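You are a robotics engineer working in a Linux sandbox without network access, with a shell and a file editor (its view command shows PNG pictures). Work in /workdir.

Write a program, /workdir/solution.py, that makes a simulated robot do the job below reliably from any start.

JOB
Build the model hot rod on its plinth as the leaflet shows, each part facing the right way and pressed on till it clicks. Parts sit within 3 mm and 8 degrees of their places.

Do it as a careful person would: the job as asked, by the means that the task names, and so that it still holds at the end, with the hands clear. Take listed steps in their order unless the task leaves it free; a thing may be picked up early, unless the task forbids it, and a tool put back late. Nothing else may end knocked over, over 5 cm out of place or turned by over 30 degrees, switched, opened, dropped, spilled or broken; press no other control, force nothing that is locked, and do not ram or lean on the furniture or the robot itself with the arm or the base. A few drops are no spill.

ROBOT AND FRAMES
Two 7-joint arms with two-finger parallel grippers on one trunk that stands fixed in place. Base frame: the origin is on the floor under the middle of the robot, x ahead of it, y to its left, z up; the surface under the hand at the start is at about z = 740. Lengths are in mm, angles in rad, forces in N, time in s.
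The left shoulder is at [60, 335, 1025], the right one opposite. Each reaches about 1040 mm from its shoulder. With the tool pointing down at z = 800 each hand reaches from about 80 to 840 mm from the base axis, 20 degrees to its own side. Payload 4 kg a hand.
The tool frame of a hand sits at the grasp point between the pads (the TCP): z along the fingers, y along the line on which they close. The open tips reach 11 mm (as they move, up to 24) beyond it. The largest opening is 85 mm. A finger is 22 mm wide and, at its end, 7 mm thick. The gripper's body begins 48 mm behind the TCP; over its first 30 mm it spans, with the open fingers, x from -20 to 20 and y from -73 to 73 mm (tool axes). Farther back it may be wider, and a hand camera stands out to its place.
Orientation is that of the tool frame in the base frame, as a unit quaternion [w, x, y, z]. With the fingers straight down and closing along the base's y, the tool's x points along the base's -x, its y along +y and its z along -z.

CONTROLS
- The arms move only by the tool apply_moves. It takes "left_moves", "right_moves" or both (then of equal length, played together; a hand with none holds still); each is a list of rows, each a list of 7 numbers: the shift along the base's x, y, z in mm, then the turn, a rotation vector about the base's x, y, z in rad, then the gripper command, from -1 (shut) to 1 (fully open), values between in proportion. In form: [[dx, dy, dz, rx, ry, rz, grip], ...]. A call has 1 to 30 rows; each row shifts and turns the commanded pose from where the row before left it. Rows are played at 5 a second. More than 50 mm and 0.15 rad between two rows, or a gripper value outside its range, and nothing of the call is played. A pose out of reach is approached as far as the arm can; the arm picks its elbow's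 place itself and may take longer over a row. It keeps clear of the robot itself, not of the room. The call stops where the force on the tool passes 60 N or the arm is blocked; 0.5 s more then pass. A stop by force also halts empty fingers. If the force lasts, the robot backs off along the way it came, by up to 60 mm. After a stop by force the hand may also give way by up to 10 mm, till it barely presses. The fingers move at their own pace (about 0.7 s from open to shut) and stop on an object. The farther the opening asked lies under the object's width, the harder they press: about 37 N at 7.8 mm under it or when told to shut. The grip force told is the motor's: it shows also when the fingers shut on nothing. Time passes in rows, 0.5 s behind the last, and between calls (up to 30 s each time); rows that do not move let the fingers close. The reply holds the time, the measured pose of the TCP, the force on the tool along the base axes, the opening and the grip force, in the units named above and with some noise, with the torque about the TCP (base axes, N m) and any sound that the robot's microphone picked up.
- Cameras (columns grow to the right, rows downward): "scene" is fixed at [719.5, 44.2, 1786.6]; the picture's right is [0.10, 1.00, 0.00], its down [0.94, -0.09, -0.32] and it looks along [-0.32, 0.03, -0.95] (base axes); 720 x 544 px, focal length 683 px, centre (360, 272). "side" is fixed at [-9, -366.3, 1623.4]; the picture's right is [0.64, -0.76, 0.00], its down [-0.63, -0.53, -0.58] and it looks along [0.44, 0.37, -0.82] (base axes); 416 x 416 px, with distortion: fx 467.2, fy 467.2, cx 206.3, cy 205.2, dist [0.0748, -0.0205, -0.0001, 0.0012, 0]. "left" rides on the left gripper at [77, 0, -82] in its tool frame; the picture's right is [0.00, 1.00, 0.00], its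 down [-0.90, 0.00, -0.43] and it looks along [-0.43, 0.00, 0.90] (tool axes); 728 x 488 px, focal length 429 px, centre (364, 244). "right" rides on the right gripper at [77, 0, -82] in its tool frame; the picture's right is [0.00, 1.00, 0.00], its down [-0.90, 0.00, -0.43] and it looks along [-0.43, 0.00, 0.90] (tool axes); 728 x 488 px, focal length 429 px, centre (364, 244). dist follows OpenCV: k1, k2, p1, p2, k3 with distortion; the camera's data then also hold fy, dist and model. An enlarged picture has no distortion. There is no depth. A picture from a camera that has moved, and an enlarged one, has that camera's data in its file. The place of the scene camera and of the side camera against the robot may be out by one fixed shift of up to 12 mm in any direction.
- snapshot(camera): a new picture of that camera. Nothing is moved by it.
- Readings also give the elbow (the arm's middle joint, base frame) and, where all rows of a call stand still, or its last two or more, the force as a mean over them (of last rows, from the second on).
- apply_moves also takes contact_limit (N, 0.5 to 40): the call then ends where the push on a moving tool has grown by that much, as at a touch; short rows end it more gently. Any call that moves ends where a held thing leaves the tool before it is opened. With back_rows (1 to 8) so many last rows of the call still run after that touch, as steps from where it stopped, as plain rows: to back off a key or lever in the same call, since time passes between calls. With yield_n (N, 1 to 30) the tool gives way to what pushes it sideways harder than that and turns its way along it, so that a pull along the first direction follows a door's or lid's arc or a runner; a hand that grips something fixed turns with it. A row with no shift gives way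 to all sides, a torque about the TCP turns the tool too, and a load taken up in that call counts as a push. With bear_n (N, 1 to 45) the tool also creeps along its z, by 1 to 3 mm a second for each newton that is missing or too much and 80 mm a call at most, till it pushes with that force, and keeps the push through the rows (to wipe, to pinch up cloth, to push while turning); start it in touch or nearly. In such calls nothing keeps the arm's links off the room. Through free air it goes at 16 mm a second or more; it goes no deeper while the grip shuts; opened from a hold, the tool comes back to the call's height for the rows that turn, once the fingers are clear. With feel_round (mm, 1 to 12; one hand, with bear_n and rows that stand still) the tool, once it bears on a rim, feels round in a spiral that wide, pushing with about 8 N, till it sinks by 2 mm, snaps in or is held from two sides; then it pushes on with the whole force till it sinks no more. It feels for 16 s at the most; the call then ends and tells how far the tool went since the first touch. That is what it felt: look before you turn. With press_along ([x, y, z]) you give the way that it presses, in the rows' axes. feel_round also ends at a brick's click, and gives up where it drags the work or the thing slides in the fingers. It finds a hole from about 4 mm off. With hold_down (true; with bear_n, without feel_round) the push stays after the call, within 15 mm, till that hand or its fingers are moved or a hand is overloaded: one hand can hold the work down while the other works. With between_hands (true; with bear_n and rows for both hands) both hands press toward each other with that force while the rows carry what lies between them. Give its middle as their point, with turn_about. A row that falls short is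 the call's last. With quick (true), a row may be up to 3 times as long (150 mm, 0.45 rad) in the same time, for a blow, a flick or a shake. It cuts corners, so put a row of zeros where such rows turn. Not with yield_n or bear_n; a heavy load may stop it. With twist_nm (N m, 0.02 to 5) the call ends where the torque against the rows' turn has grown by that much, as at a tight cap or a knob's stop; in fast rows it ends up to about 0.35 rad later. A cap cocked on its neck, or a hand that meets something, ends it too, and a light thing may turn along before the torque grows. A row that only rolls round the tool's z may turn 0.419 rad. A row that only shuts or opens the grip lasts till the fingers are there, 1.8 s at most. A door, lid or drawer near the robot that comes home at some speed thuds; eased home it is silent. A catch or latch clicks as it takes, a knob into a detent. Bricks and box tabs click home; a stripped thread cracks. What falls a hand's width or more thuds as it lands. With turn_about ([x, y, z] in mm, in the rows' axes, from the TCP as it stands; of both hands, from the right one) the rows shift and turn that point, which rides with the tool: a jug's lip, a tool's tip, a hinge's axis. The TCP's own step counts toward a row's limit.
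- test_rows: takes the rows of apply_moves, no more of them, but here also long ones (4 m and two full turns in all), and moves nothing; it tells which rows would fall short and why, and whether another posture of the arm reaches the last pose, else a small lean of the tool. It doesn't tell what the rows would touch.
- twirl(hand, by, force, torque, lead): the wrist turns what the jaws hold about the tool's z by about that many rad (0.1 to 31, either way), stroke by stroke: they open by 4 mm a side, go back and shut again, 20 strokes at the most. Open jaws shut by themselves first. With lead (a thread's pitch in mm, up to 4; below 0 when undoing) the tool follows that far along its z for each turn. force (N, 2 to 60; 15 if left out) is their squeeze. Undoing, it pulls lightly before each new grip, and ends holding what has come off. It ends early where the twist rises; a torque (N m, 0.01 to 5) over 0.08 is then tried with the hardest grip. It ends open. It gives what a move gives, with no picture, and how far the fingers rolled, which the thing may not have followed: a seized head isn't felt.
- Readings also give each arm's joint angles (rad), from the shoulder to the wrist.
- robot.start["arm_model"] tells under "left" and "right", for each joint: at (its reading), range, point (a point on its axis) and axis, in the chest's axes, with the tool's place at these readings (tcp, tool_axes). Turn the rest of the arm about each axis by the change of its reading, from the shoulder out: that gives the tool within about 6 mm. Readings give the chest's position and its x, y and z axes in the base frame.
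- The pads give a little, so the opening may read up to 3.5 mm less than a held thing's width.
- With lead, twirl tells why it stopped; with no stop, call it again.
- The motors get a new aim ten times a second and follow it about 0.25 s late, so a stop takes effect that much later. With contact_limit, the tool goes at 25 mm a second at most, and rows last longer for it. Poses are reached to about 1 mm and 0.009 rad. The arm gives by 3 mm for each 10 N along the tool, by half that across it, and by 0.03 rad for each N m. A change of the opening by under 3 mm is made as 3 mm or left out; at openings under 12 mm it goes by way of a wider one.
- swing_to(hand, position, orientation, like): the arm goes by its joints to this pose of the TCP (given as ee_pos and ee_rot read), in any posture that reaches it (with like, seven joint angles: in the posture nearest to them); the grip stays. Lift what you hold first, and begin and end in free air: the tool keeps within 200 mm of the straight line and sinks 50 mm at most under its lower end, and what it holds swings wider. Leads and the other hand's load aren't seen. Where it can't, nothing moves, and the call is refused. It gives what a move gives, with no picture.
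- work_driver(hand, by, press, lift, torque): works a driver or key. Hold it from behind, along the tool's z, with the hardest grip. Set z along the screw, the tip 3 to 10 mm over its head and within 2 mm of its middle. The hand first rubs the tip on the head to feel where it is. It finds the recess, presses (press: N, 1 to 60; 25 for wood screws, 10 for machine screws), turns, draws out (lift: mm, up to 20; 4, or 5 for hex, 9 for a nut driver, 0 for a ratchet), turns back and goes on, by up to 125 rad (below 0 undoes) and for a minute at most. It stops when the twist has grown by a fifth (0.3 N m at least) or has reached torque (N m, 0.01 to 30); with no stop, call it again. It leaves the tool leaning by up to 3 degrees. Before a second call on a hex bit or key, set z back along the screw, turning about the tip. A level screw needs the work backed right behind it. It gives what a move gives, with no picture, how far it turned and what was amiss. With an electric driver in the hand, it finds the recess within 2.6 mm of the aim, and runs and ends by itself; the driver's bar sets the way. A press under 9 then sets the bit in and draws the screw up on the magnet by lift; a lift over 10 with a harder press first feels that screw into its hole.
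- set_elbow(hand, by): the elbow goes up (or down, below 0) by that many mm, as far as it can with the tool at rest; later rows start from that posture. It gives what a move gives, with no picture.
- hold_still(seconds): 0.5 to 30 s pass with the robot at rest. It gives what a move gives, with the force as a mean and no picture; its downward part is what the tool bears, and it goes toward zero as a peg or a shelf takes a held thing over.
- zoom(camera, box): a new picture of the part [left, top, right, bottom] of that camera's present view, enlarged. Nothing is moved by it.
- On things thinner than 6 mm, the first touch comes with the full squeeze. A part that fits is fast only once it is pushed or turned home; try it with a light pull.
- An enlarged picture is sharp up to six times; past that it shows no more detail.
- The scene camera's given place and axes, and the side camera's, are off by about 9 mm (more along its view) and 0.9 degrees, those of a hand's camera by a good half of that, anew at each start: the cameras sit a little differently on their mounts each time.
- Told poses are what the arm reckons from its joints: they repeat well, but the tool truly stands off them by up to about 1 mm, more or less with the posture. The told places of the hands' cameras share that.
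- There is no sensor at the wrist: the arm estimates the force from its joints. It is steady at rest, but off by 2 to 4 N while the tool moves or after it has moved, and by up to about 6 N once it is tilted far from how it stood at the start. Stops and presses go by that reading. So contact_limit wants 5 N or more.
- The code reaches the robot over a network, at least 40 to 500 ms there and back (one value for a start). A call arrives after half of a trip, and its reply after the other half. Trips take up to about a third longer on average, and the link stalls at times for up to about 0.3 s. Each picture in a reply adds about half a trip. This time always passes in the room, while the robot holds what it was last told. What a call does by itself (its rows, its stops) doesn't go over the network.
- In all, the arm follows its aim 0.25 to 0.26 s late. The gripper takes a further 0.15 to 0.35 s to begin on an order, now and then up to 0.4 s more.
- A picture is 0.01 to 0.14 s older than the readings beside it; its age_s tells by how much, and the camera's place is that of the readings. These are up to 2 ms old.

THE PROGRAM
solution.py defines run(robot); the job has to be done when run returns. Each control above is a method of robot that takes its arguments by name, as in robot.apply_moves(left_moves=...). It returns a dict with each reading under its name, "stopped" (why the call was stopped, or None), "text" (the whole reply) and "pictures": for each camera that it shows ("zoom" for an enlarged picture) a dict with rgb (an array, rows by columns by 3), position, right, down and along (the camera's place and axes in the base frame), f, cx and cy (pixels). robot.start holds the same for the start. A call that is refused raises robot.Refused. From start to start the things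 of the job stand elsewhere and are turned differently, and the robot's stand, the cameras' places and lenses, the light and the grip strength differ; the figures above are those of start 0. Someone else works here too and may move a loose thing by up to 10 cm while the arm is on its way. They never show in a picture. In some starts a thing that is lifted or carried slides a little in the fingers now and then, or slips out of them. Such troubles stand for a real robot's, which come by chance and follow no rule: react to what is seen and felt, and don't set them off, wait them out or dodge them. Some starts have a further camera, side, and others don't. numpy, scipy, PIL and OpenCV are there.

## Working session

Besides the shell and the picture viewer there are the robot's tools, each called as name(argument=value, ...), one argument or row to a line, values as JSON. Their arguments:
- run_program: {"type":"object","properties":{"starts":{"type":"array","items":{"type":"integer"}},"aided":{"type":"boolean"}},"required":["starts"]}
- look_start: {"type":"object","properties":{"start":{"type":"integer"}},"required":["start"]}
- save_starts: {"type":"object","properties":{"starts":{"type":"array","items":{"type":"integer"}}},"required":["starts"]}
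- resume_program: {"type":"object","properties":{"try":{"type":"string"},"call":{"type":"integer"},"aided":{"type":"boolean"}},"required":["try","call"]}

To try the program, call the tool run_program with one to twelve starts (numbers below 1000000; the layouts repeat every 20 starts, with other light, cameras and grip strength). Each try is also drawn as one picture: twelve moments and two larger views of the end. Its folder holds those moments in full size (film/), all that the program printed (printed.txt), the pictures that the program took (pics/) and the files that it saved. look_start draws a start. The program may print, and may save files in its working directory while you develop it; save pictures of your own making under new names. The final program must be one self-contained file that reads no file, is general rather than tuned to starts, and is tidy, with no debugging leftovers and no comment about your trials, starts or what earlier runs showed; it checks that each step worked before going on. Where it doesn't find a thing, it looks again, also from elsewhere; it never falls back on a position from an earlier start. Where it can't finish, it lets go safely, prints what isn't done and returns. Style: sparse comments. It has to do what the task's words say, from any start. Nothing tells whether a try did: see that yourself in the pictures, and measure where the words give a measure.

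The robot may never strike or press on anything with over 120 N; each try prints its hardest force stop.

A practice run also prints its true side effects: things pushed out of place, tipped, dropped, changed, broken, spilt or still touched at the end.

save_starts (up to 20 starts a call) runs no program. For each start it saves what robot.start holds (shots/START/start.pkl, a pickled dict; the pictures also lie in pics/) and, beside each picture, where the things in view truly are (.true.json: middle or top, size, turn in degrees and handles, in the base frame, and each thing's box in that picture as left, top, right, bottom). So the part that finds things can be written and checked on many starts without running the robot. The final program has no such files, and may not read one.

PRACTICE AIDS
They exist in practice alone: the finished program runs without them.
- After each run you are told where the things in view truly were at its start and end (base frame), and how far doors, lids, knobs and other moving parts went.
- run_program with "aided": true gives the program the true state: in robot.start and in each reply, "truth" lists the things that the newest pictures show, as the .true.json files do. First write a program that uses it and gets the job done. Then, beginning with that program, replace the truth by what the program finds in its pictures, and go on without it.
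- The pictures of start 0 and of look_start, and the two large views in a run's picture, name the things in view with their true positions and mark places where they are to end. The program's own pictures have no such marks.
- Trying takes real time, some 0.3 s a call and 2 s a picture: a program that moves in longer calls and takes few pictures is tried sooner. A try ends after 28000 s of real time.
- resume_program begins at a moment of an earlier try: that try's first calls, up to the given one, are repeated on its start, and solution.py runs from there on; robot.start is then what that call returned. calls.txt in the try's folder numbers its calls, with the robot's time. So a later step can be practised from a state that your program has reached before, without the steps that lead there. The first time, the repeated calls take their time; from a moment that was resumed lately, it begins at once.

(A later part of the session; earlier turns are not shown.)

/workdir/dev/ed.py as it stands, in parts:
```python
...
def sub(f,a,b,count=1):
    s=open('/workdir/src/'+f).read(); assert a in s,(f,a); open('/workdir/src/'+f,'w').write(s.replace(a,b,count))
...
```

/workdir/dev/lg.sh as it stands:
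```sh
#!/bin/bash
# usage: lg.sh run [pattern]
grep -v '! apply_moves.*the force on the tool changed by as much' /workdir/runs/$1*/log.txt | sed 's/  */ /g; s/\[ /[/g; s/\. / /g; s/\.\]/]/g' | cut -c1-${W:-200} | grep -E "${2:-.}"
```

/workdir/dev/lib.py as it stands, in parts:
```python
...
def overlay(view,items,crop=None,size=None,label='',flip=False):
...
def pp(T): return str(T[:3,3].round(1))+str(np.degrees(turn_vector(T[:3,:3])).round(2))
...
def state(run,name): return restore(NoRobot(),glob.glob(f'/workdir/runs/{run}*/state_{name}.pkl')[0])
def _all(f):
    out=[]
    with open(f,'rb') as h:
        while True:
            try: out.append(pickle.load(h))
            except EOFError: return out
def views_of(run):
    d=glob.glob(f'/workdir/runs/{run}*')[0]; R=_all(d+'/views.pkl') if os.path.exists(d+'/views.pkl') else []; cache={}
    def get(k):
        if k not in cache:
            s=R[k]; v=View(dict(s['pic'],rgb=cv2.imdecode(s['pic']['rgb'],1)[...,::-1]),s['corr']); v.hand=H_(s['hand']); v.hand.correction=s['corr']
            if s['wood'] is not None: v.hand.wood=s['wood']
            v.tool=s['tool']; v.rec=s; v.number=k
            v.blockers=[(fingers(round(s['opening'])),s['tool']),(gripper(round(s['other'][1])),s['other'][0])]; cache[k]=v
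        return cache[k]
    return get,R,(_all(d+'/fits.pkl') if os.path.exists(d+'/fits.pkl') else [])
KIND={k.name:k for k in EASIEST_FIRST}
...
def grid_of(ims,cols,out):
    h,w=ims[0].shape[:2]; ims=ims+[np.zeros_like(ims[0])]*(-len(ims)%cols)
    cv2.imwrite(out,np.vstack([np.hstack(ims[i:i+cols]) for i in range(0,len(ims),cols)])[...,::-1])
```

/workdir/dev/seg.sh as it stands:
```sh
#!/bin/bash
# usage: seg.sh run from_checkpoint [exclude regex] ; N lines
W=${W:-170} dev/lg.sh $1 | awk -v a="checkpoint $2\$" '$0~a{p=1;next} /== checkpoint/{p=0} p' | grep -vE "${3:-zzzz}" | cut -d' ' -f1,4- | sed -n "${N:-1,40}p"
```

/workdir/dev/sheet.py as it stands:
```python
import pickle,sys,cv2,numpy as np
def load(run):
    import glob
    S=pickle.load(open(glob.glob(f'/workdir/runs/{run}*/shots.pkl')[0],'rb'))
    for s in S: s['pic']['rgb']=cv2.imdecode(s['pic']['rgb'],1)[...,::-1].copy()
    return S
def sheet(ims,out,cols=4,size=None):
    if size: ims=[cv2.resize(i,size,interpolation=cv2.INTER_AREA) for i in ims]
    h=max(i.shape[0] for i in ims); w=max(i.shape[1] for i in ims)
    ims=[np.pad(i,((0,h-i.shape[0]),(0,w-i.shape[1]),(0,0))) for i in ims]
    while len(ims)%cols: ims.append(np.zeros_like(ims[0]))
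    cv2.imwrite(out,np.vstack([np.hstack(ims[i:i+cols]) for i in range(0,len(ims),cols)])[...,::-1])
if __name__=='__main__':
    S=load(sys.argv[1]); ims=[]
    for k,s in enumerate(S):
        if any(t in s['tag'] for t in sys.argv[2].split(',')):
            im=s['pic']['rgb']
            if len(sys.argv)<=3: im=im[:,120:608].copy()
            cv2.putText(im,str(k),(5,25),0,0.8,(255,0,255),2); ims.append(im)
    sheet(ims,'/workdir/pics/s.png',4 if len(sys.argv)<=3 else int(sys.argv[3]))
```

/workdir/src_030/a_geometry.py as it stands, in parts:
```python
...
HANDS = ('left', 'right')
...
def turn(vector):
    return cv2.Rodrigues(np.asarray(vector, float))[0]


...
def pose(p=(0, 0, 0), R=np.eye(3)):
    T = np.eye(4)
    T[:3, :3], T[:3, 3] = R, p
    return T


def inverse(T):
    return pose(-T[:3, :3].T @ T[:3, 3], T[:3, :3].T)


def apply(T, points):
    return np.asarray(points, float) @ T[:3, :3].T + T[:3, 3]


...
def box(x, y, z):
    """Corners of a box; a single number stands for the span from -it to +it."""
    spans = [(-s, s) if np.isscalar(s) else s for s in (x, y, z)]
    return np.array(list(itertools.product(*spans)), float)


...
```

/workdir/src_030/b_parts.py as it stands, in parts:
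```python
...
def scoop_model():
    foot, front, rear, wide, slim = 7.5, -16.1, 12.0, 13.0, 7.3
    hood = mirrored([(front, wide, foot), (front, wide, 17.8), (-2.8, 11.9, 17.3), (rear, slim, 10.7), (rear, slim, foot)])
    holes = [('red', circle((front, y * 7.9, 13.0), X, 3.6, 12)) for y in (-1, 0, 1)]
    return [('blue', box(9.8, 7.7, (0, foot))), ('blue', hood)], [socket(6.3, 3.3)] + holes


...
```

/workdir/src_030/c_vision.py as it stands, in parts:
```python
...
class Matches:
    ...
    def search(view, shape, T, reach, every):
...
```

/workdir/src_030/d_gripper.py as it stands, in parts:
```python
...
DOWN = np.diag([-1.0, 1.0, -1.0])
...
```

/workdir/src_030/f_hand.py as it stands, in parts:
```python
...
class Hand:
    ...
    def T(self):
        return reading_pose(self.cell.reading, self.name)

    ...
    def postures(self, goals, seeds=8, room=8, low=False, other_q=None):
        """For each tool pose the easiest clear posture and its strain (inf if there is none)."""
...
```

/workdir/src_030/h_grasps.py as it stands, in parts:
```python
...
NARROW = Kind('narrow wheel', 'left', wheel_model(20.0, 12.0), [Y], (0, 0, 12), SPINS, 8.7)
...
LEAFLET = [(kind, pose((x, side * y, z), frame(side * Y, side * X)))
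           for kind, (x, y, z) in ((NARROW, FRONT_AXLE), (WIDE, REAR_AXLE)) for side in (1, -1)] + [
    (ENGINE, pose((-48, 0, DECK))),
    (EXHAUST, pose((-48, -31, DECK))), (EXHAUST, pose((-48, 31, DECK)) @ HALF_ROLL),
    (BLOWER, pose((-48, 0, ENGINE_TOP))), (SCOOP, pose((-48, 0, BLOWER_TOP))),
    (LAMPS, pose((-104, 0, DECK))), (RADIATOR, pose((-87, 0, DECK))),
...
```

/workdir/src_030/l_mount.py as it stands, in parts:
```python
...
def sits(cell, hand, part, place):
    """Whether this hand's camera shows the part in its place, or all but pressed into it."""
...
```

```bash
cd /workdir && cat > /tmp/aims.py <<'E'
import glob,re,sys,collections
res=collections.defaultdict(list); sits=collections.defaultdict(list)
import numpy as np
for d in sorted(glob.glob('runs/02[3-9]_*')+glob.glob('runs/03*')):
    try: L=open(d+'/log.txt').read().split('\n')
    except: continue
    seq=[];kind=None;hand=None
    for l in L:
        m=re.search(r' plan (.*?) (left|right) .* w ([\d.]+)',l)
        if m: kind,hand,w=m.group(1),m.group(2),m.group(3)
        m=re.search(r' off \[(.*?)\].*tilt ([\d.]+)',l)
        if m: seq.append([m.group(1).split(),None]); tilt=float(m.group(2))
        if ' MISSED' in l and seq: seq[-1][1]='m'
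        if ' grip ' in l and seq and 'TROUBLE' not in l: 
            res[kind].append(f"{d[5:8]}/{d.split('start')[1]}:{len(seq)}x"); seq=[]
        if 'MOUNTED' in l:
            res[kind].append(f"{len(seq)}" if len(seq)<3 else f"{d[5:8]}/{d.split('start')[1]}:{len(seq)}(w{float(w):.0f},t{tilt:.0f})"); seq=[]
        m=re.search(r' sits (.*?) True ([\d.]+) \[(.*?)\]\[(.*?)\]',l)
        if m: sits[m.group(1)].append([float(x) for x in (m.group(3)+' '+m.group(4)).split()])
for k,v in res.items(): print(k,':',' '.join(v))
for k,v in sits.items(): v=np.array(v); print(k,len(v),np.median(v,0).round(2),v.std(0).round(2))
E
python3 /tmp/aims.py
```

```text
narrow wheel : 1 1 1 023/2:1x 1 1 1 1 1 1 1 1 1 1 1 1 1 1 1 1 1 1 2 1 1 1 1 1 026/7:3(w40,t8) 1 1 1 1 1 1 1 1 1 1 1 1 1 1 1 1 1 1 1
wide wheel : 1 1 1 023/3:3(w50,t0) 1 1 1 1 1 1 1 1 1 1 1 026/0:3(w50,t0) 1 1 1 2 1 1 1 1 1 1 1 1 1 1 1 1 1 1 1 1 1 1 1 1 1 1 1 1
engine block : 1 1 2 1 1 025/4:3(w40,t8) 026/0:4(w40,t1) 1 1 1 1 1 1 026/9:3(w40,t8) 1 1 030/12:3(w40,t1) 1 1 1 1
exhaust : 1 1 1 1 1 025/1:3(w31,t0) 025/1:3(w31,t0) 025/3:3(w31,t1) 1 025/4:3(w31,t1) 1 026/0:3(w31,t1) 026/0:3(w31,t1) 1 2 2 2 1 1 1 1 026/7:4(w31,t2) 1 026/8:3(w31,t1) 2 026/9:5(w31,t2) 1 1 1 1 1 1 2 1 030/13:3(w31,t0) 1 1 1 1 1 030/17:3(w31,t1)
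blower : 1 1 1 1 025/4:4(w20,t1) 026/0:3(w20,t1) 1 1 1 1 026/8:3(w20,t1) 026/9:3(w20,t2) 1 2 1 030/13:4(w39,t7) 1 030/16:3(w20,t1) 1
air scoop : 1 1 025/3:4(w28,t0) 1 026/0:3(w28,t22) 1 1 026/6:5(w28,t1) 026/8:6(w26,t36) 026/9:1x 1 1 030/11:10(w28,t2) 1 030/13:3(w28,t1) 030/14:4(w28,t0) 030/16:10(w28,t2) 1
headlamp bar : 023/4:1x 1 1 025/3:6(w58,t8) 025/4:1x 1 1 026/5:3(w11,t18) 1 1 026/9:3(w11,t25) 1 030/11:4x 030/11:1x 030/11:1x 1 030/12:3(w11,t17) 1 030/14:2x 030/14:3x 1 1 030/17:2x 030/17:2x 030/17:2x 030/17:1x 1
radiator : 023/4:2x 023/4:1x 023/4:1x 1 1 1 1 2 1 1 026/8:3(w34,t2) 1 1 1 1 030/13:3(w34,t0) 1 030/16:3(w34,t0) 1
body : 1 1 1 1 1 1 1 1 1 1 1 1 1 1 1 1
steering column : 1 2 2 1 1 1 2 1 1 2 1 1 2 2 1
seat : 1 1 1 1 1 1 1 1 026/2:5(w8,t4) 1 1 1 2 1 1 1 1 1 1 1 1 1 030/13:3(w8,t0) 030/14:10(w8,t25) 1 1 1 030/17:3(w8,t2) 0 030/17:5(w8,t4)
windscreen : 1 1 1 1 1 1 1 1 1 1 030/13:9(w51,t2) 1 2 2
tank : 1 1 1 026/2:7x 1 026/5:10x 026/5:6(w24,t0) 026/6:3(w24,t1) 1 1 1 030/12:3(w24,t0) 030/13:3(w24,t1) 1 1 1
roll bar : 2 025/3:3(w45,t0) 026/0:4(w45,t2) 026/2:3(w45,t1) 1 026/6:4x 1 1 030/11:3(w45,t7) 1 1 1 1 030/17:3(w45,t1)
narrow wheel 39 [0.1 0.  0.1 0.  0.  0. ] [0.07 0.15 0.16 0.   0.   0.  ]
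wide wheel 37 [0.3 0.  0.4 0.  0.  0. ] [0.12 0.21 0.18 0.   0.   0.  ]
engine block 18 [ 0.1   0.05 -0.1   0.    0.    0.  ] [0.11 0.18 0.17 0.   0.23 0.23]
exhaust 35 [ 0.  -0.1 -0.1  0.   0.   0. ] [0.07 0.17 0.06 0.17 0.   0.24]
blower 17 [-0.1  0.3 -0.2  0.   0.   0. ] [0.13 0.23 0.11 0.94 0.38 0.62]
air scoop 15 [0.8 0.  0.1 0.  0.  0. ] [0.12 0.11 0.12 0.   0.34 0.4 ]
headlamp bar 15 [0.1 0.  0.  0.  0.  0. ] [0.25 0.08 0.08 0.   0.6  0.73]
radiator 15 [-0.1  0.1  0.   0.   0.   0. ] [0.29 0.2  0.07 0.44 0.68 0.25]
body 15 [-0.2  0.   0.2  0.   0.   0. ] [0.21 0.08 0.24 0.68 0.72 0.  ]
steering column 14 [ 0.45 -0.3   0.3   0.    0.    0.  ] [0.14 0.26 0.18 0.46 0.26 0.26]
seat 27 [-0.4 -0.1  0.2  0.   1.   0. ] [0.19 0.13 0.12 0.26 0.56 0.68]
windscreen 14 [0.5 0.  0.3 0.  0.  0. ] [0.49 0.14 0.13 0.26 0.64 0.46]
tank 14 [ 0.    0.05 -0.2   0.    0.    0.  ] [0.13 0.16 0.09 0.   0.26 0.38]
roll bar 13 [0.  0.1 0.2 0.  0.  0. ] [0.16 0.11 0.13 0.   0.27 0.27]
```

```bash
cd /workdir && grep -l feel_round dev/*.py src_0*/*.py 2>/dev/null; grep -l feel_round runs/*/calls.txt | head; N=1,75 W=170 dev/seg.sh 030_start17 m13 'refused| car 0| carry'
```

```text
1473 v243 plan seat right 17.11 up [0.01 1 0 ] tilt 29.97 w 8.50 room 11.87 [0 0 1]
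1481 v245 examine seat 0.79 (1.68 0.01) (263 262 262 237 236)
1481 v245 plan seat right 16.88 up [0 1 -0] tilt 22.55 w 8.50 room 11.22 [0 0 1]
1486 v245 grip 8.20 8.50 35.50 [2.1 1.1 1.7]
1492 v246 hold [0.15 0.33 0.44 0.54] 3 [0.48 1.86 1.44] [-0.34 -2.21 -1.27]
1495 v247 hold [0.41 0.51 0.55 0.56] 2 [0.09 0.09 -0.03] [0.71 -0.44 0.07]
1497 v247 fed 1.25 [0.4 0.14 1.25] [-0.3 0 4.9]
1500 v247 plan seat right 5.87 up [0 0 1] tilt 0.00 w 8.50 room 12.00 None
1509 v249 examine seat 0.87 (2.25 0.01) (282 282 282 282 282)
1509 v249 plan seat right 5.37 up [0 -0 1] tilt 0.05 w 8.50 room 12.00 None
1514 v249 grip 8.20 8.50 35.60 [0.7 -0.1 0.3]
1520 v250 hold [0.41 0.59 0.68 0.37] 2 [-0.69 0.13 -0.12] [-2.37 -1.23 -1.09]
1525 v252 hold [0.63 0.74 0.7 0.18] 1 [0.11 -0.43 0.03] [0.25 0.06 -0.07]
1528 v253 off [0 0] [-0.02 -0.46 0.11] [2.2 0.5 0 ] tilt 2.49
1532 v253 fed 4.11 [1 -0.1 4.1] [2 -4 9.5]
1532 v253 MISSED seat
1535 v254 hold [0.64 0.8 0.75 0.41] 1 [-0.1 0.32 -0.06] [0.12 0 0.08]
1538 v255 off [1.4 0 ] [-0.08 -0.95 0.94] [2 0.2 -1.2] tilt 2.37
1542 v255 fed 3.74 [0.1 -0.6 3.7] [0.9 -1.9 8.7]
1542 v255 MISSED seat
1545 v256 hold [0.71 0.75 0.73 0.33] 1 [-0.17 -0.12 -0.12] [0 -0.07 -0.05]
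1548 v257 off [-1.4 0 ] [-0.01 0.23 -1.08] [3.5 1.5 1 ] tilt 2.31
1554 v257 fed 1.12 [0.5 0.52 1.12] [-0.5 -0.5 6.7]
1563 v257 press [10.5 13.2 15.1 18.1 20.6 23.5 26.7 29.6 32.4] [-7.1 -4.5 33.4] 8.20
1566 v258 hold [0.32 0.58 0.77 0.24] 2 [-1.47 -1.02 -0.66] [3.6 -2.1 1.1]
1567 v259 on peg? [-0.41 -0.26 1.02] 4.07
1575 v261 sits seat False 0.93 [-0.6 -0.4 0.5][-1 1 -1]
1577 v261 MOUNTED seat False True [523.3 28.4]
1577 v261 TROUBLE the seat has not clicked on
1588 v264 sits seat False 0.83 [0.2 0.2 0.3][0 -0 0]
1590 v264 MOUNTED seat False True [523.3 28.8]
```

```bash
cd /workdir && N=1,32 W=170 dev/seg.sh 030_start15 m1 'refused| car 0| carry'; cat src/d_gripper.py; ls runs/030_start15
```

```text
200 v33 noway no way to take the narrow wheel
202 v33 plan narrow wheel left 12.14 up [1 0 0] tilt 7.69 w 39.90 room 12.00 None
209 v35 examine narrow wheel 0.99 (0.40 0.10) (315 315 315 315 298)
209 v35 plan narrow wheel left 11.88 up [1 0 0] tilt 7.66 w 39.90 room 12.00 None
214 v35 grip 39.20 39.90 38.50 [0.3 -2.1 0.7]
221 v36 hold [0.34 0.83 0.83 0.87] 1 [0.02 1.65 0.09] [0.01 0.47 -0.08]
222 v37 press plan 6.27 8.68 45.82
223 v37 TROUBLE no clear way for the right arm
232 v38 hold [0.26 0.9 0.9 0.9 ] 1 [-0.81 0.36 -0.73] [0 -0.03 -0.1 ]
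234 v38 fed 2.01 [0.04 0.3 2.01] [-1.2 -1.6 4.7]
238 v38 noway no way to take the narrow wheel
238 v38 plan narrow wheel left 7.87 up [1 0 0] tilt 0.00 w 39.90 room 12.00 None
245 v40 examine narrow wheel 1.09 (0.74 0.10) (378 378 377 339 338)
245 v40 plan narrow wheel left 7.76 up [1 0 -0] tilt 0.05 w 39.90 room 12.00 None
250 v40 grip 39.60 39.90 38.90 [-0.4 -1.9 -0.5]
258 v41 hold [0.27 0.64 0.66 0.79] 3 [0.95 1.14 -1.57] [-0.07 -0.06 -0.09]
259 v42 press plan 3.36 6.97 45.84
260 v42 TROUBLE no clear way for the right arm
269 v43 hold [0.25 0.88 0.88 0.88] 1 [-0.78 0.44 -0.67] [0 0 -0.1]
272 v43 fed 2.44 [-0.36 0.33 2.44] [-0.6 -1.3 8.3]
276 v43 noway no way to take the narrow wheel
276 v43 plan narrow wheel left 7.85 up [1 0 0] tilt 0.00 w 39.90 room 12.00 None
283 v45 examine narrow wheel 1.06 (2.57 0.10) (367 367 366 334 333)
283 v45 plan narrow wheel left 7.77 up [1 0 -0] tilt 0.01 w 39.90 room 12.00 None
288 v45 grip 39.20 39.90 38.50 [-1.7 0.7 -0.8]
296 v46 hold [0.29 0.77 0.77 0.8 ] 1 [0.51 1.09 0.46] [-0 -0.01 0.31]
297 v47 press plan 3.36 6.98 45.83
298 v47 TROUBLE no clear way for the right arm
307 v48 hold [0.25 0.88 0.88 0.88] 1 [-0.76 0.32 -0.65] [-0 -0.01 -0.02]
310 v48 fed 2.04 [-0.81 0.59 2.04] [0.2 -1.1 4.2]
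314 v48 noway no way to take the narrow wheel
314 v48 plan narrow wheel left 7.87 up [1 0 0] tilt 0.00 w 39.90 room 12.00 None


# ---------------------------------------------------------------- the gripper

DOWN = np.diag([-1.0, 1.0, -1.0])
CAMERA = pose((76.6, 0, -82.0), frame((-np.sin(0.4451), 0, np.cos(0.4451)), (-1, 0, 0)))


def tip_reach(opening):
    """How far beyond the TCP the finger tips stand at this opening."""
    return np.sqrt(57.5 ** 2 - (opening / 2 - 5.7) ** 2) - 33.0


def link(a, b, half_width, radius):
    return np.vstack([rod((-half_width, *p), (half_width, *p), radius, 8) for p in (a, b)])


@lru_cache(None)
def gripper(opening):
    """The hand as a solid in its tool frame; the two pads come first."""
    y, tip = opening / 2, tip_reach(opening)
    swing = 0.8 * (1 - opening / 85)
    knuckle, joint = (y + 7.5, tip - 44.5), (y + 25.5, tip - 51)
    crank = (30.6 + 31.7 * np.cos(swing - 0.117), -83.5 + 31.7 * np.sin(swing - 0.117))
    finger = [box(11, (y, y + 7.5), (tip - 37.5, tip)),
              box(7.5, (y + 7, y + 13), (tip - 38, tip - 5)),
              link(knuckle, joint, 13.5, 6.5),
              link(knuckle, (13.2, -77.5), 17, 6.5),
              link(joint, crank, 16, 6.5),
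              link(crank, (30.6, -83.5), 7, 8)]
    body = [np.vstack([box(15, 22, (-49, -48)), box(20, 43, (-102, -78))]),
            lathe((0, 0, 0), Z, [(-100, 39), (-180, 39), (-215, 47), (-300, 47)], 12),
            box((-57, -30), 19, (-123, -83)),
            np.vstack([box((64, 99), 18, (-118, -83)), box((35, 36), 6, (-130, -116))]),
            box((30, 77), 47, (-172, -133))]
    return Solid([piece * [1, side, 1] for piece in finger for side in (1, -1)] + body)


@lru_cache(None)
def fingers(opening):
    """What the hand's own camera can see of it."""
    return Solid(gripper(opening).pieces[:13])


def hand_spheres(opening):
    """Rows of x, y, z and radius that cover the hand."""
    y, tip = opening / 2, tip_reach(opening)
    sides = [(0, y + 6, tip - 9, 15), (0, y + 7, tip - 28, 16), (0, y + 16, tip - 48, 23),
             (0, 52, -74, 29), (55, 24, -152, 35)]
    return np.array([(x, s * y, z, r) for x, y, z, r in sides for s in (1, -1)] + [
        (0, 0, -72, 33), (0, 0, -120, 44), (0, 0, -170, 46), (-42, 0, -103, 30), (81, 0, -100, 29)])
calls.txt
film
film.png
fits.pkl
log.txt
pics
printed.txt
solution.py
state_m0.pkl
state_m1.pkl
views.pkl
```

```bash
cd /workdir && cat > /tmp/t20.py <<'E'
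exec(open('/workdir/dev/lib.py').read())
c=state('030_start15','m1')
print('plinth',pp(c.plinth),'mats',{h:pp(T) for h,T in c.mats.items()},'stand',pp(c.stand))
for p in c.parts:
    if p.kind is NARROW: print(pp(p.T))
place=LEAFLET[1][1]; print('place',pp(c.plinth@place),(c.plinth@place)[:3,2])
# reach map of either hand with tool down
for h in HANDS:
    hand=c.hands[h]; print(h, hand.T[:3,3])
    hand.other_q=None
    for x in (300,380,460,540,620):
        row=''
        for y in range(-450,451,50):
            G=np.array([pose((x,y,765),turn(a*Z)@DOWN) for a in np.arange(8)*np.pi/4])
            q,cost=hand.postures(G,low=True,other_q=np.array([[0,0,0,0.3,0,0,0.]]))
            row+=' %2d/%d'%(min(cost.min(),99),np.isfinite(cost).sum())
        print(x,row)
E
python3 /tmp/t20.py
```

```text
plinth [419.3 107.8 740.2][ 0.    0.07 19.84] mats {'left': '[465.  391.1 740.7][-0.22  0.01 -1.21]', 'right': '[ 478.9 -159.   740.6][ 0.2  -0.04  2.83]'} stand [607.2 110.1 741.1][-0.09  0.07  1.08]
[307.9 395.7 768.5][ -8.57 -89.4    0.23]
place [348.8  44.  778.2][ 83.66 -58.68  83.57] [ 0.34 -0.94 -0.  ]
left [320.1 122.  854.7]
300  99/0 99/0  7/8  4/8  3/8  3/8  2/8  1/8  1/8  0/8  0/8  1/8  2/8  4/8 99/0 99/0 99/0 99/0  4/8
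380  99/0 99/0 99/0  5/8  4/8  3/8  2/8  1/8  1/8  0/8  0/8  0/8  0/8  0/8  0/8  1/8  1/8  1/8  0/8
460  99/0 99/0 99/0 99/0  5/8  3/8  2/8  1/8  1/8  0/8  0/8  0/8  0/8  0/8  0/8  0/8  0/8  0/8  0/8
540  99/0 99/0 99/0 99/0 99/0  5/8  3/8  2/8  1/8  1/8  0/8  0/8  0/8  0/8  0/8  0/8  0/8  0/8  0/8
620  99/0 99/0 99/0 99/0 99/0 99/0 99/0  3/8  2/8  1/8  1/8  1/8  0/8  0/8  0/8  0/8  0/8  0/8  0/8
right [357.8  29.7 861.2]
300   5/8 99/0 99/0 99/0 99/0  4/8  2/8  1/8  0/8  1/8  1/8  2/8  2/8  3/8  3/8  4/8  7/8 99/0 99/0
380   0/8  1/8  1/8  1/8  1/8  0/8  0/8  0/8  0/8  0/8  1/8  2/8  2/8  3/8  4/8  5/8 99/0 99/0 99/0
460   0/8  0/8  0/8  0/8  0/8  0/8  0/8  0/8  0/8  1/8  1/8  2/8  3/8  3/8  5/8 99/0 99/0 99/0 99/0
540   0/8  0/8  0/8  0/8  0/8  0/8  0/8  0/8  0/8  1/8  1/8  2/8  3/8  5/8 99/0 99/0 99/0 99/0 99/0
620   0/8  0/8  0/8  0/8  0/8  0/8  0/8  0/8  1/8  1/8  2/8  4/8 99/0 99/0 99/0 99/0 99/0 99/0 99/0
```

View /workdir/runs/030_start15/film.png

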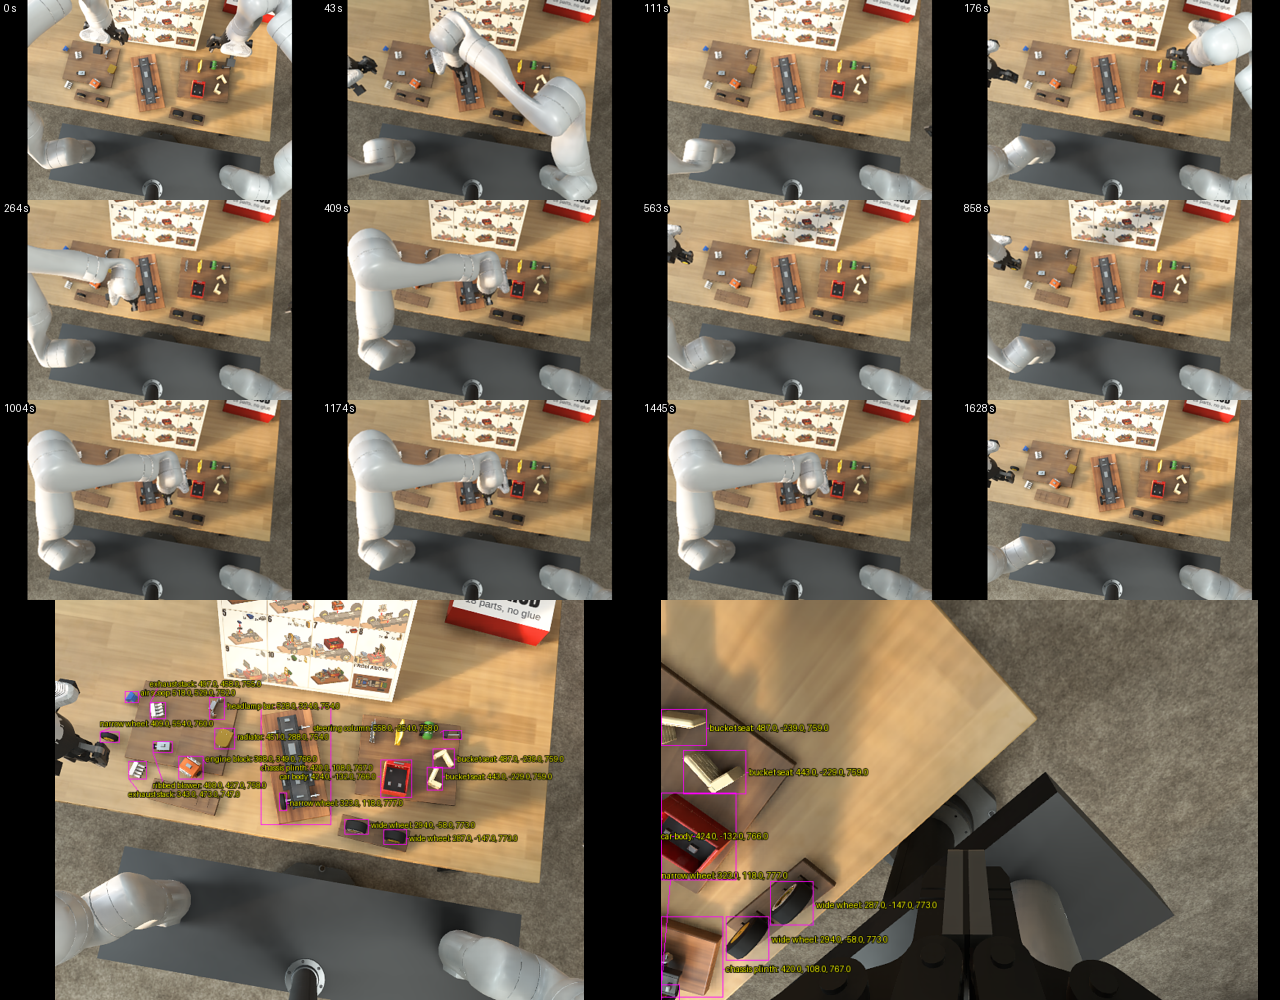

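```bash
cd /workdir && cat > /tmp/t21.py <<'E'
exec(open('/workdir/dev/lib.py').read())
name=sys.argv[1]; ims=[]
place=[T for k,T in LEAFLET if k.name==name][0]
for run in sys.argv[2:]:
    get,R,F=views_of(run)
    for tag,vs,kn,T,line in F:
        if tag=='sits' and kn==name:
            v=get(vs[0]); P=v.rec['plinth']@place
            e=apply(inverse(P),v.eye)
            ims.append(overlay(v,[(KIND[name].shape,P)],1.3,400,run[-7:]+str(e.round()))); break
grid_of(ims,3,'/workdir/pics/t.png')
E
python3 /tmp/t21.py 'air scoop' 030_start10 030_start11 030_start12 030_start13 030_start14 030_start16
```

```text
(no output)
```

View /workdir/pics/t.png

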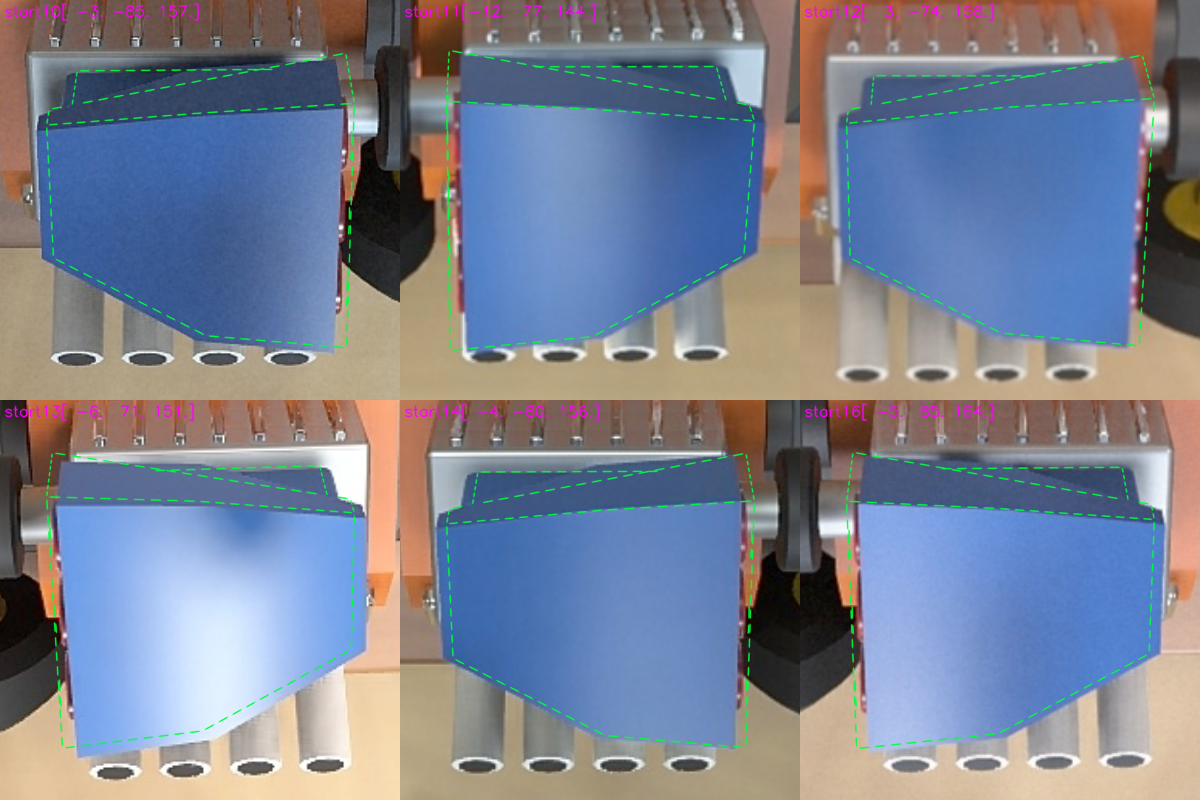

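```bash
cd /workdir && cat > /tmp/t21.py <<'E'
exec(open('/workdir/dev/lib.py').read())
ims=[]
for name in sys.argv[1].split(','):
  for run in sys.argv[2:]:
    get,R,F=views_of(run)
    for tag,vs,kn,T,line in F:
        if tag=='sits' and kn==name:
            v=get(vs[0]); P=v.rec['plinth']@LEAFLET[v.rec['built']-1][1]
            e=apply(inverse(P),v.eye)
            ims.append(overlay(v,[(KIND[name].shape,P)],1.2,320,run[-7:]+str(e.round()))); break
grid_of(ims,4,'/workdir/pics/t.png')
E
python3 /tmp/t21.py 'blower,steering column,seat,windscreen' 030_start10 030_start11 030_start12 030_start13
```

```text
(no output)
```

View /workdir/pics/t.png

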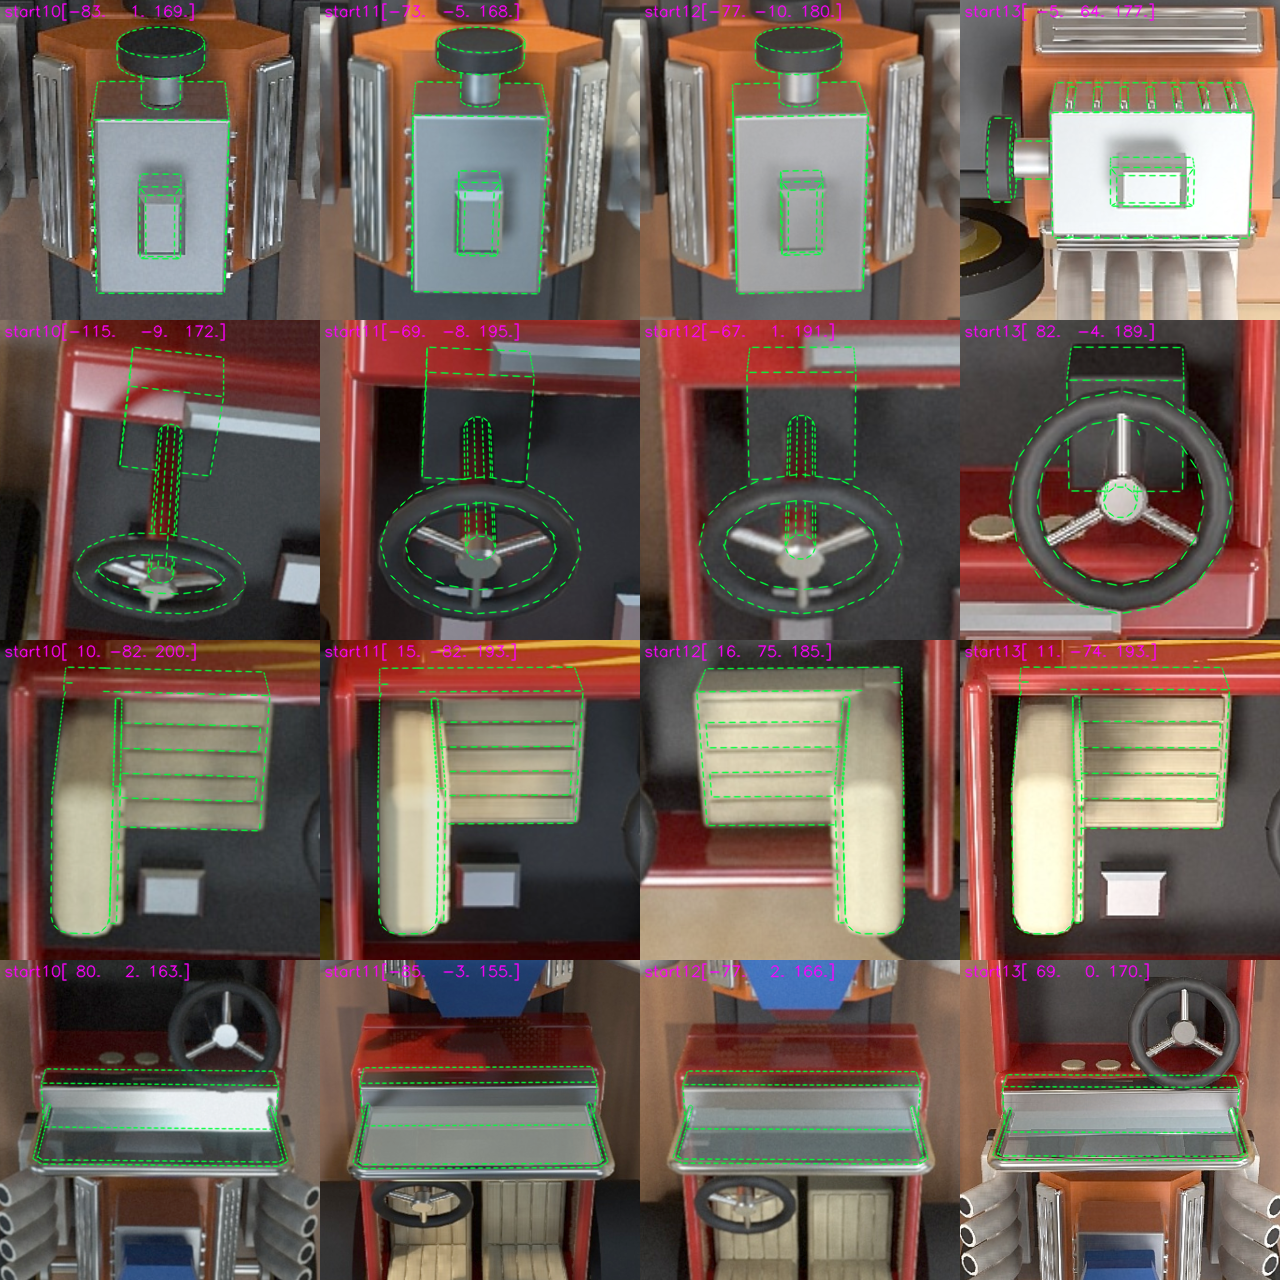

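```bash
cd /workdir && cat > /tmp/t22.py <<'E'
exec(open('/workdir/dev/lib.py').read())
ims=[]; name=sys.argv[1]
for d in sorted(glob.glob('runs/030_*')+glob.glob('runs/026_*')):
    run=d[5:]
    if not os.path.exists(d+'/fits.pkl'): continue
    F=_all(d+'/fits.pkl'); got=None
    for tag,vs,kn,T,line in F:
        if tag=='examine' and kn==name and T[2,2]<0.7 and len(ims)<12:
            if got is None: got=views_of(run+'/')
            v=got[0](vs[0])
            ims.append(overlay(v,[(KIND[name].shape,T)],1.25,320,run[-7:]+str(T[2,:3].round(1)))); break
grid_of(ims,4,'/workdir/pics/t.png')
E
sed -i "s#glob.glob(f'/workdir/runs/{run}\*')\[0\]#glob.glob(f'/workdir/runs/{run}'+'*'*(run[-1]!='/'))[0]#" dev/lib.py; python3 /tmp/t22.py 'air scoop'
```

```text
(no output)
```

View /workdir/pics/t.png

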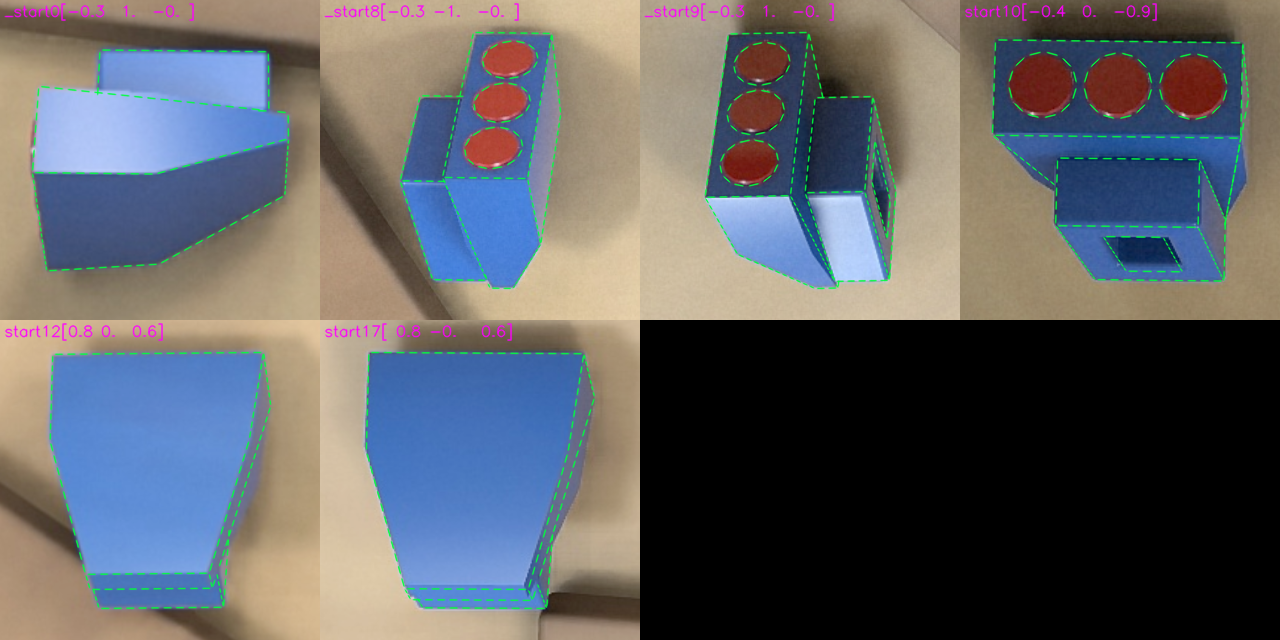

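```bash
cd /workdir && cat dev/ed.py /tmp/t7.py; cat > /tmp/e1.py <<'E'
import sys; sys.path.insert(0,'/workdir/dev')
from ed import *
sub('b_parts',"7.5, -16.1, 12.0, 13.0, 7.3","7.5, -15.2, 12.9, 13.0, 7.3")
sub('b_parts',"(-2.8, 11.9, 17.3)","(-1.9, 11.9, 17.3)")
sub('b_parts',"box(9.8, 7.7, (0, foot))","box((-8.9, 10.7), 7.7, (0, foot))")
E
python3 /tmp/e1.py; N=1,120 W=150 dev/seg.sh 030_start17 m9 'refused| car 0| carry| off | hold | examine| fed'
```

```text
import re
def sub(f,a,b,count=1):
    s=open('/workdir/src/'+f).read(); assert a in s,(f,a); open('/workdir/src/'+f,'w').write(s.replace(a,b,count))
def func(f,name,new):
    s=open('/workdir/src/'+f).read(); m=re.search(r'^def %s\(.*?(?=^\n\n\S|\Z)'%name,s,re.S|re.M); assert m,name
    open('/workdir/src/'+f,'w').write(s[:m.start()]+new.lstrip('\n')+s[m.end():] if new else s[:m.start()]+s[m.end()+2:])
import sys; sys.path.insert(0,'/workdir/dev')
from lib import *
seen=set()
for n,(k,M) in enumerate(LEAFLET):
    if k.round: continue
    g=k.grasps; found=[p for a in k.pinch_axes for p in pinches(k.shape,a)]; found+=found
    mid=np.array([f[2] for f in found]); sp=np.array([f[3] for f in found]); lever=np.linalg.norm(np.cross(mid*[1,1,0],g.tools[:,:3,1]),axis=1)
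    things=[(CHASSIS,np.eye(4))]+[(kk.shape,T) for kk,T in LEAFLET[:n]]
    m=g.mount_costs(M)+g.costs; out=[]
    for w,j in g.by_width:
        mm=np.full(len(m),np.inf); mm[j]=m[j]
        if not np.isfinite(mm.min()): continue
        R=Rooms(g,M,things,np.isfinite(mm))
        while True:
            t=mm+room_cost(R.bounds); i=t.argmin()
            if not np.isfinite(t[i]) or R.settle(i): break
        if np.isfinite(t[i]): out.append((t[i],'w%.0f c%.1f sp%.1f lev%.1f tilt%.0f z%.0f room%.0f'%(w,t[i],sp[i],lever[i],np.degrees(tilt_of(M@g.tools[i])),mid[i][2],R.bounds[i])))
    print(k.name,' | '.join(s for _,s in sorted(out)[:4]))
662 v108 plan headlamp bar left 43.85 up [1 0 -0] tilt 0.14 w 11.50 room 12.00 [1 0 0]
670 v110 plan headlamp bar left 43.87 up [1 -0 -0] tilt 0.02 w 11.50 room 12.00 [1 0 0]
675 v110 grip 11.90 11.50 36.00 [-0.8 0.4 0.6]
688 v111 plan headlamp bar left 35.85 up [1 0 0] tilt 60.00 w 21.40 room 12.00 [0 0 1]
697 v113 plan headlamp bar left 35.50 up [1 0 0] tilt 59.98 w 21.40 room 12.00 [0 0 1]
702 v113 grip 22.10 21.40 36.00 [-0.2 1.1 -1.1]
712 v114 plan headlamp bar left 35.53 up [1 0 0] tilt 60.00 w 21.40 room 12.00 [0 0 1]
719 v116 plan headlamp bar left 35.53 up [1 0 0] tilt 59.98 w 21.40 room 12.00 [0 0 1]
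724 v116 grip 22.10 21.40 36.20 [0.6 -0.1 0.8]
737 v117 plan headlamp bar left 16.23 up [0 0 1] tilt 22.50 w 11.40 room 6.92 None
745 v119 plan headlamp bar left 61.65 up [1 -0 0] tilt 0.11 w 11.50 room 9.33 [1 0 0]
753 v121 plan headlamp bar left 61.60 up [1 -0 0] tilt 0.05 w 11.50 room 8.84 [1 0 0]
758 v121 grip 11.90 11.50 36.10 [-1.1 0.6 0.2]
770 v122 plan headlamp bar left 41.83 up [1 0 0] tilt 60.00 w 21.40 room 12.00 [0 0 1]
779 v124 plan headlamp bar left 41.49 up [1 -0 -0] tilt 60.02 w 21.40 room 12.00 [0 0 1]
784 v124 grip 22.10 21.40 35.80 [-0.7 0.6 -0.7]
796 v125 plan headlamp bar left 16.61 up [0 0 1] tilt 22.50 w 11.40 room 6.75 None
804 v127 plan headlamp bar left 48.24 up [1 0.01 0.02] tilt 29.08 w 57.47 room 4.22 [0 0 1]
812 v129 plan headlamp bar left 74.04 up [1 0 0] tilt 0.05 w 11.50 room 12.00 [1 0 0]
820 v131 plan headlamp bar left 73.82 up [1 -0 0] tilt 0.06 w 11.50 room 12.00 [1 0 0]
825 v131 grip 11.90 11.50 36.40 [-0.8 0.3 -0.4]
836 v132 plan headlamp bar left 47.83 up [1 0 0] tilt 60.00 w 21.40 room 12.00 [0 0 1]
845 v134 plan headlamp bar left 47.47 up [1 -0 0] tilt 59.98 w 21.40 room 12.00 [0 0 1]
850 v134 grip 22.10 21.40 36.10 [-0.6 0.4 0.1]
862 v135 plan headlamp bar left 16.61 up [0 0 1] tilt 22.50 w 11.40 room 6.75 None
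870 v137 plan headlamp bar left 85.94 up [1 0 0] tilt 0.03 w 11.50 room 12.00 [1 0 0]
878 v139 plan headlamp bar left 85.81 up [1 0 0] tilt 0.04 w 11.50 room 12.00 [1 0 0]
883 v139 grip 11.90 11.50 36.10 [1.8 -1.3 1.1]
895 v140 plan headlamp bar left 54.19 up [1 0 0] tilt 60.00 w 21.40 room 12.00 [0 0 1]
904 v142 plan headlamp bar left 53.61 up [1 -0 -0] tilt 60.03 w 21.40 room 12.00 [0 0 1]
909 v142 grip 22.10 21.40 36.00 [0.9 2.7 -1.9]
920 v143 plan headlamp bar left 16.39 up [0 0 1] tilt 22.50 w 11.40 room 6.64 None
929 v145 plan headlamp bar left 15.85 up [-0 0 1] tilt 22.48 w 11.40 room 7.69 None
934 v145 grip 11.90 11.40 35.70 [1.1 -0.8 -0.4]
955 v149 MISSED headlamp bar
964 v151 MISSED headlamp bar
968 v153 TROUBLE the fingers have no room to put the headlamp bar on
981 v154 plan headlamp bar left 16.09 up [0 0 1] tilt 22.50 w 11.40 room 6.68 None
988 v156 plan headlamp bar left 15.78 up [-0 -0 1] tilt 22.57 w 11.40 room 8.01 None
993 v156 grip 11.90 11.40 35.70 [-1.8 0.4 -0.5]
1004 v159 TROUBLE the headlamp bar is not to be made out in the grip
1022 v161 plan headlamp bar left 16.04 up [0 0 1] tilt 22.50 w 11.40 room 6.92 None
1029 v163 plan headlamp bar left 15.87 up [-0 -0 1] tilt 22.57 w 11.40 room 7.83 None
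1034 v163 grip 11.90 11.40 35.80 [-0.4 -1.2 0.6]
1061 v167 press [6.2 10.4 14.7 18.9 23 27.1 25.9 29.5 33.8] [-8.3 4.6 33.4] 11.90
1065 v169 on peg? [-0.2 2.6 -4.9] 10.48
1076 v171 MISSED headlamp bar
1080 v173 TROUBLE the fingers have no room to put the headlamp bar on
1092 v174 plan headlamp bar left 16.06 up [0 0 1] tilt 22.50 w 11.40 room 6.79 None
1099 v176 plan headlamp bar left 15.78 up [-0 -0 1] tilt 22.55 w 11.40 room 8.02 None
1104 v176 grip 11.90 11.40 35.90 [0.6 0.2 -1.2]
1139 v184 press [11.6 16 20.1 22.5 25.9 28.7 30.8] [-6.1 7.5 31.5] 10.50
1159 v187 press [5.4 9.5 12.9 15.8 19.7 21.8 26 30.7] [-2.6 8.8 30.2] 10.50
1165 v189 TROUBLE the headlamp bar is not to be made out in the grip
1178 v190 plan headlamp bar left 16.03 up [0 0 1] tilt 22.50 w 11.40 room 6.54 None
1185 v192 plan headlamp bar left 15.92 up [-0 -0 1] tilt 22.59 w 11.40 room 7.06 None
1190 v192 grip 11.90 11.40 35.90 [0 -0.2 0.5]
1214 v196 press [2.9 6.7 8.8 13.4 17.3 21.3 25.6 20.6] [-3 5.9 21.5] 11.90
1218 v198 on peg? [0.2 2.9 -6 ] 11.18
1222 v200 TROUBLE the fingers have no room to put the headlamp bar on
1234 v201 plan headlamp bar left 16.05 up [0 0 1] tilt 22.50 w 11.40 room 6.79 None
1241 v203 plan headlamp bar left 15.84 up [-0 -0 1] tilt 22.54 w 11.40 room 7.72 None
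1246 v203 grip 11.90 11.40 36.30 [1.4 -0.4 0 ]
1272 v207 press [6.3 9.9 12.7 16.7 19.2 23.6 27.6 31.6] [-4.8 6.2 31.8] 11.90
1276 v209 on peg? [-0.25 -1.31 0.39] 6.23
1284 v211 sits headlamp bar False 0.73 [0.3 -0.6 0.6][-0 0 0]
1284 v211 press plan 0.00 0.37 0.08
1294 v211 ! apply_moves None snap
1294 v211 press [5.4 9.7 13.9 16.3] [-0.1 4.1 15.3] 0.00
1302 v213 sits headlamp bar True 0.74 [0.2 0 -0 ][0 0 0]
1302 v213 MOUNTED headlamp bar True True [522.2 28.2]Traceback (most recent call last):
  File "/tmp/e1.py", line 3, in <module>
    sub('b_parts',"7.5, -16.1, 12.0, 13.0, 7.3","7.5, -15.2, 12.9, 13.0, 7.3")
    ~~~^^^^^^^^^^^^^^^^^^^^^^^^^^^^^^^^^^^^^^^^^^^^^^^^^^^^^^^^^^^^^^^^^^^^^^^
  File "/workdir/dev/ed.py", line 3, in sub
    s=open('/workdir/src/'+f).read(); assert a in s,(f,a); open('/workdir/src/'+f,'w').write(s.replace(a,b,count))
      ~~~~^^^^^^^^^^^^^^^^^^^
FileNotFoundError: [Errno 2] No such file or directory: '/workdir/src/b_parts'
```

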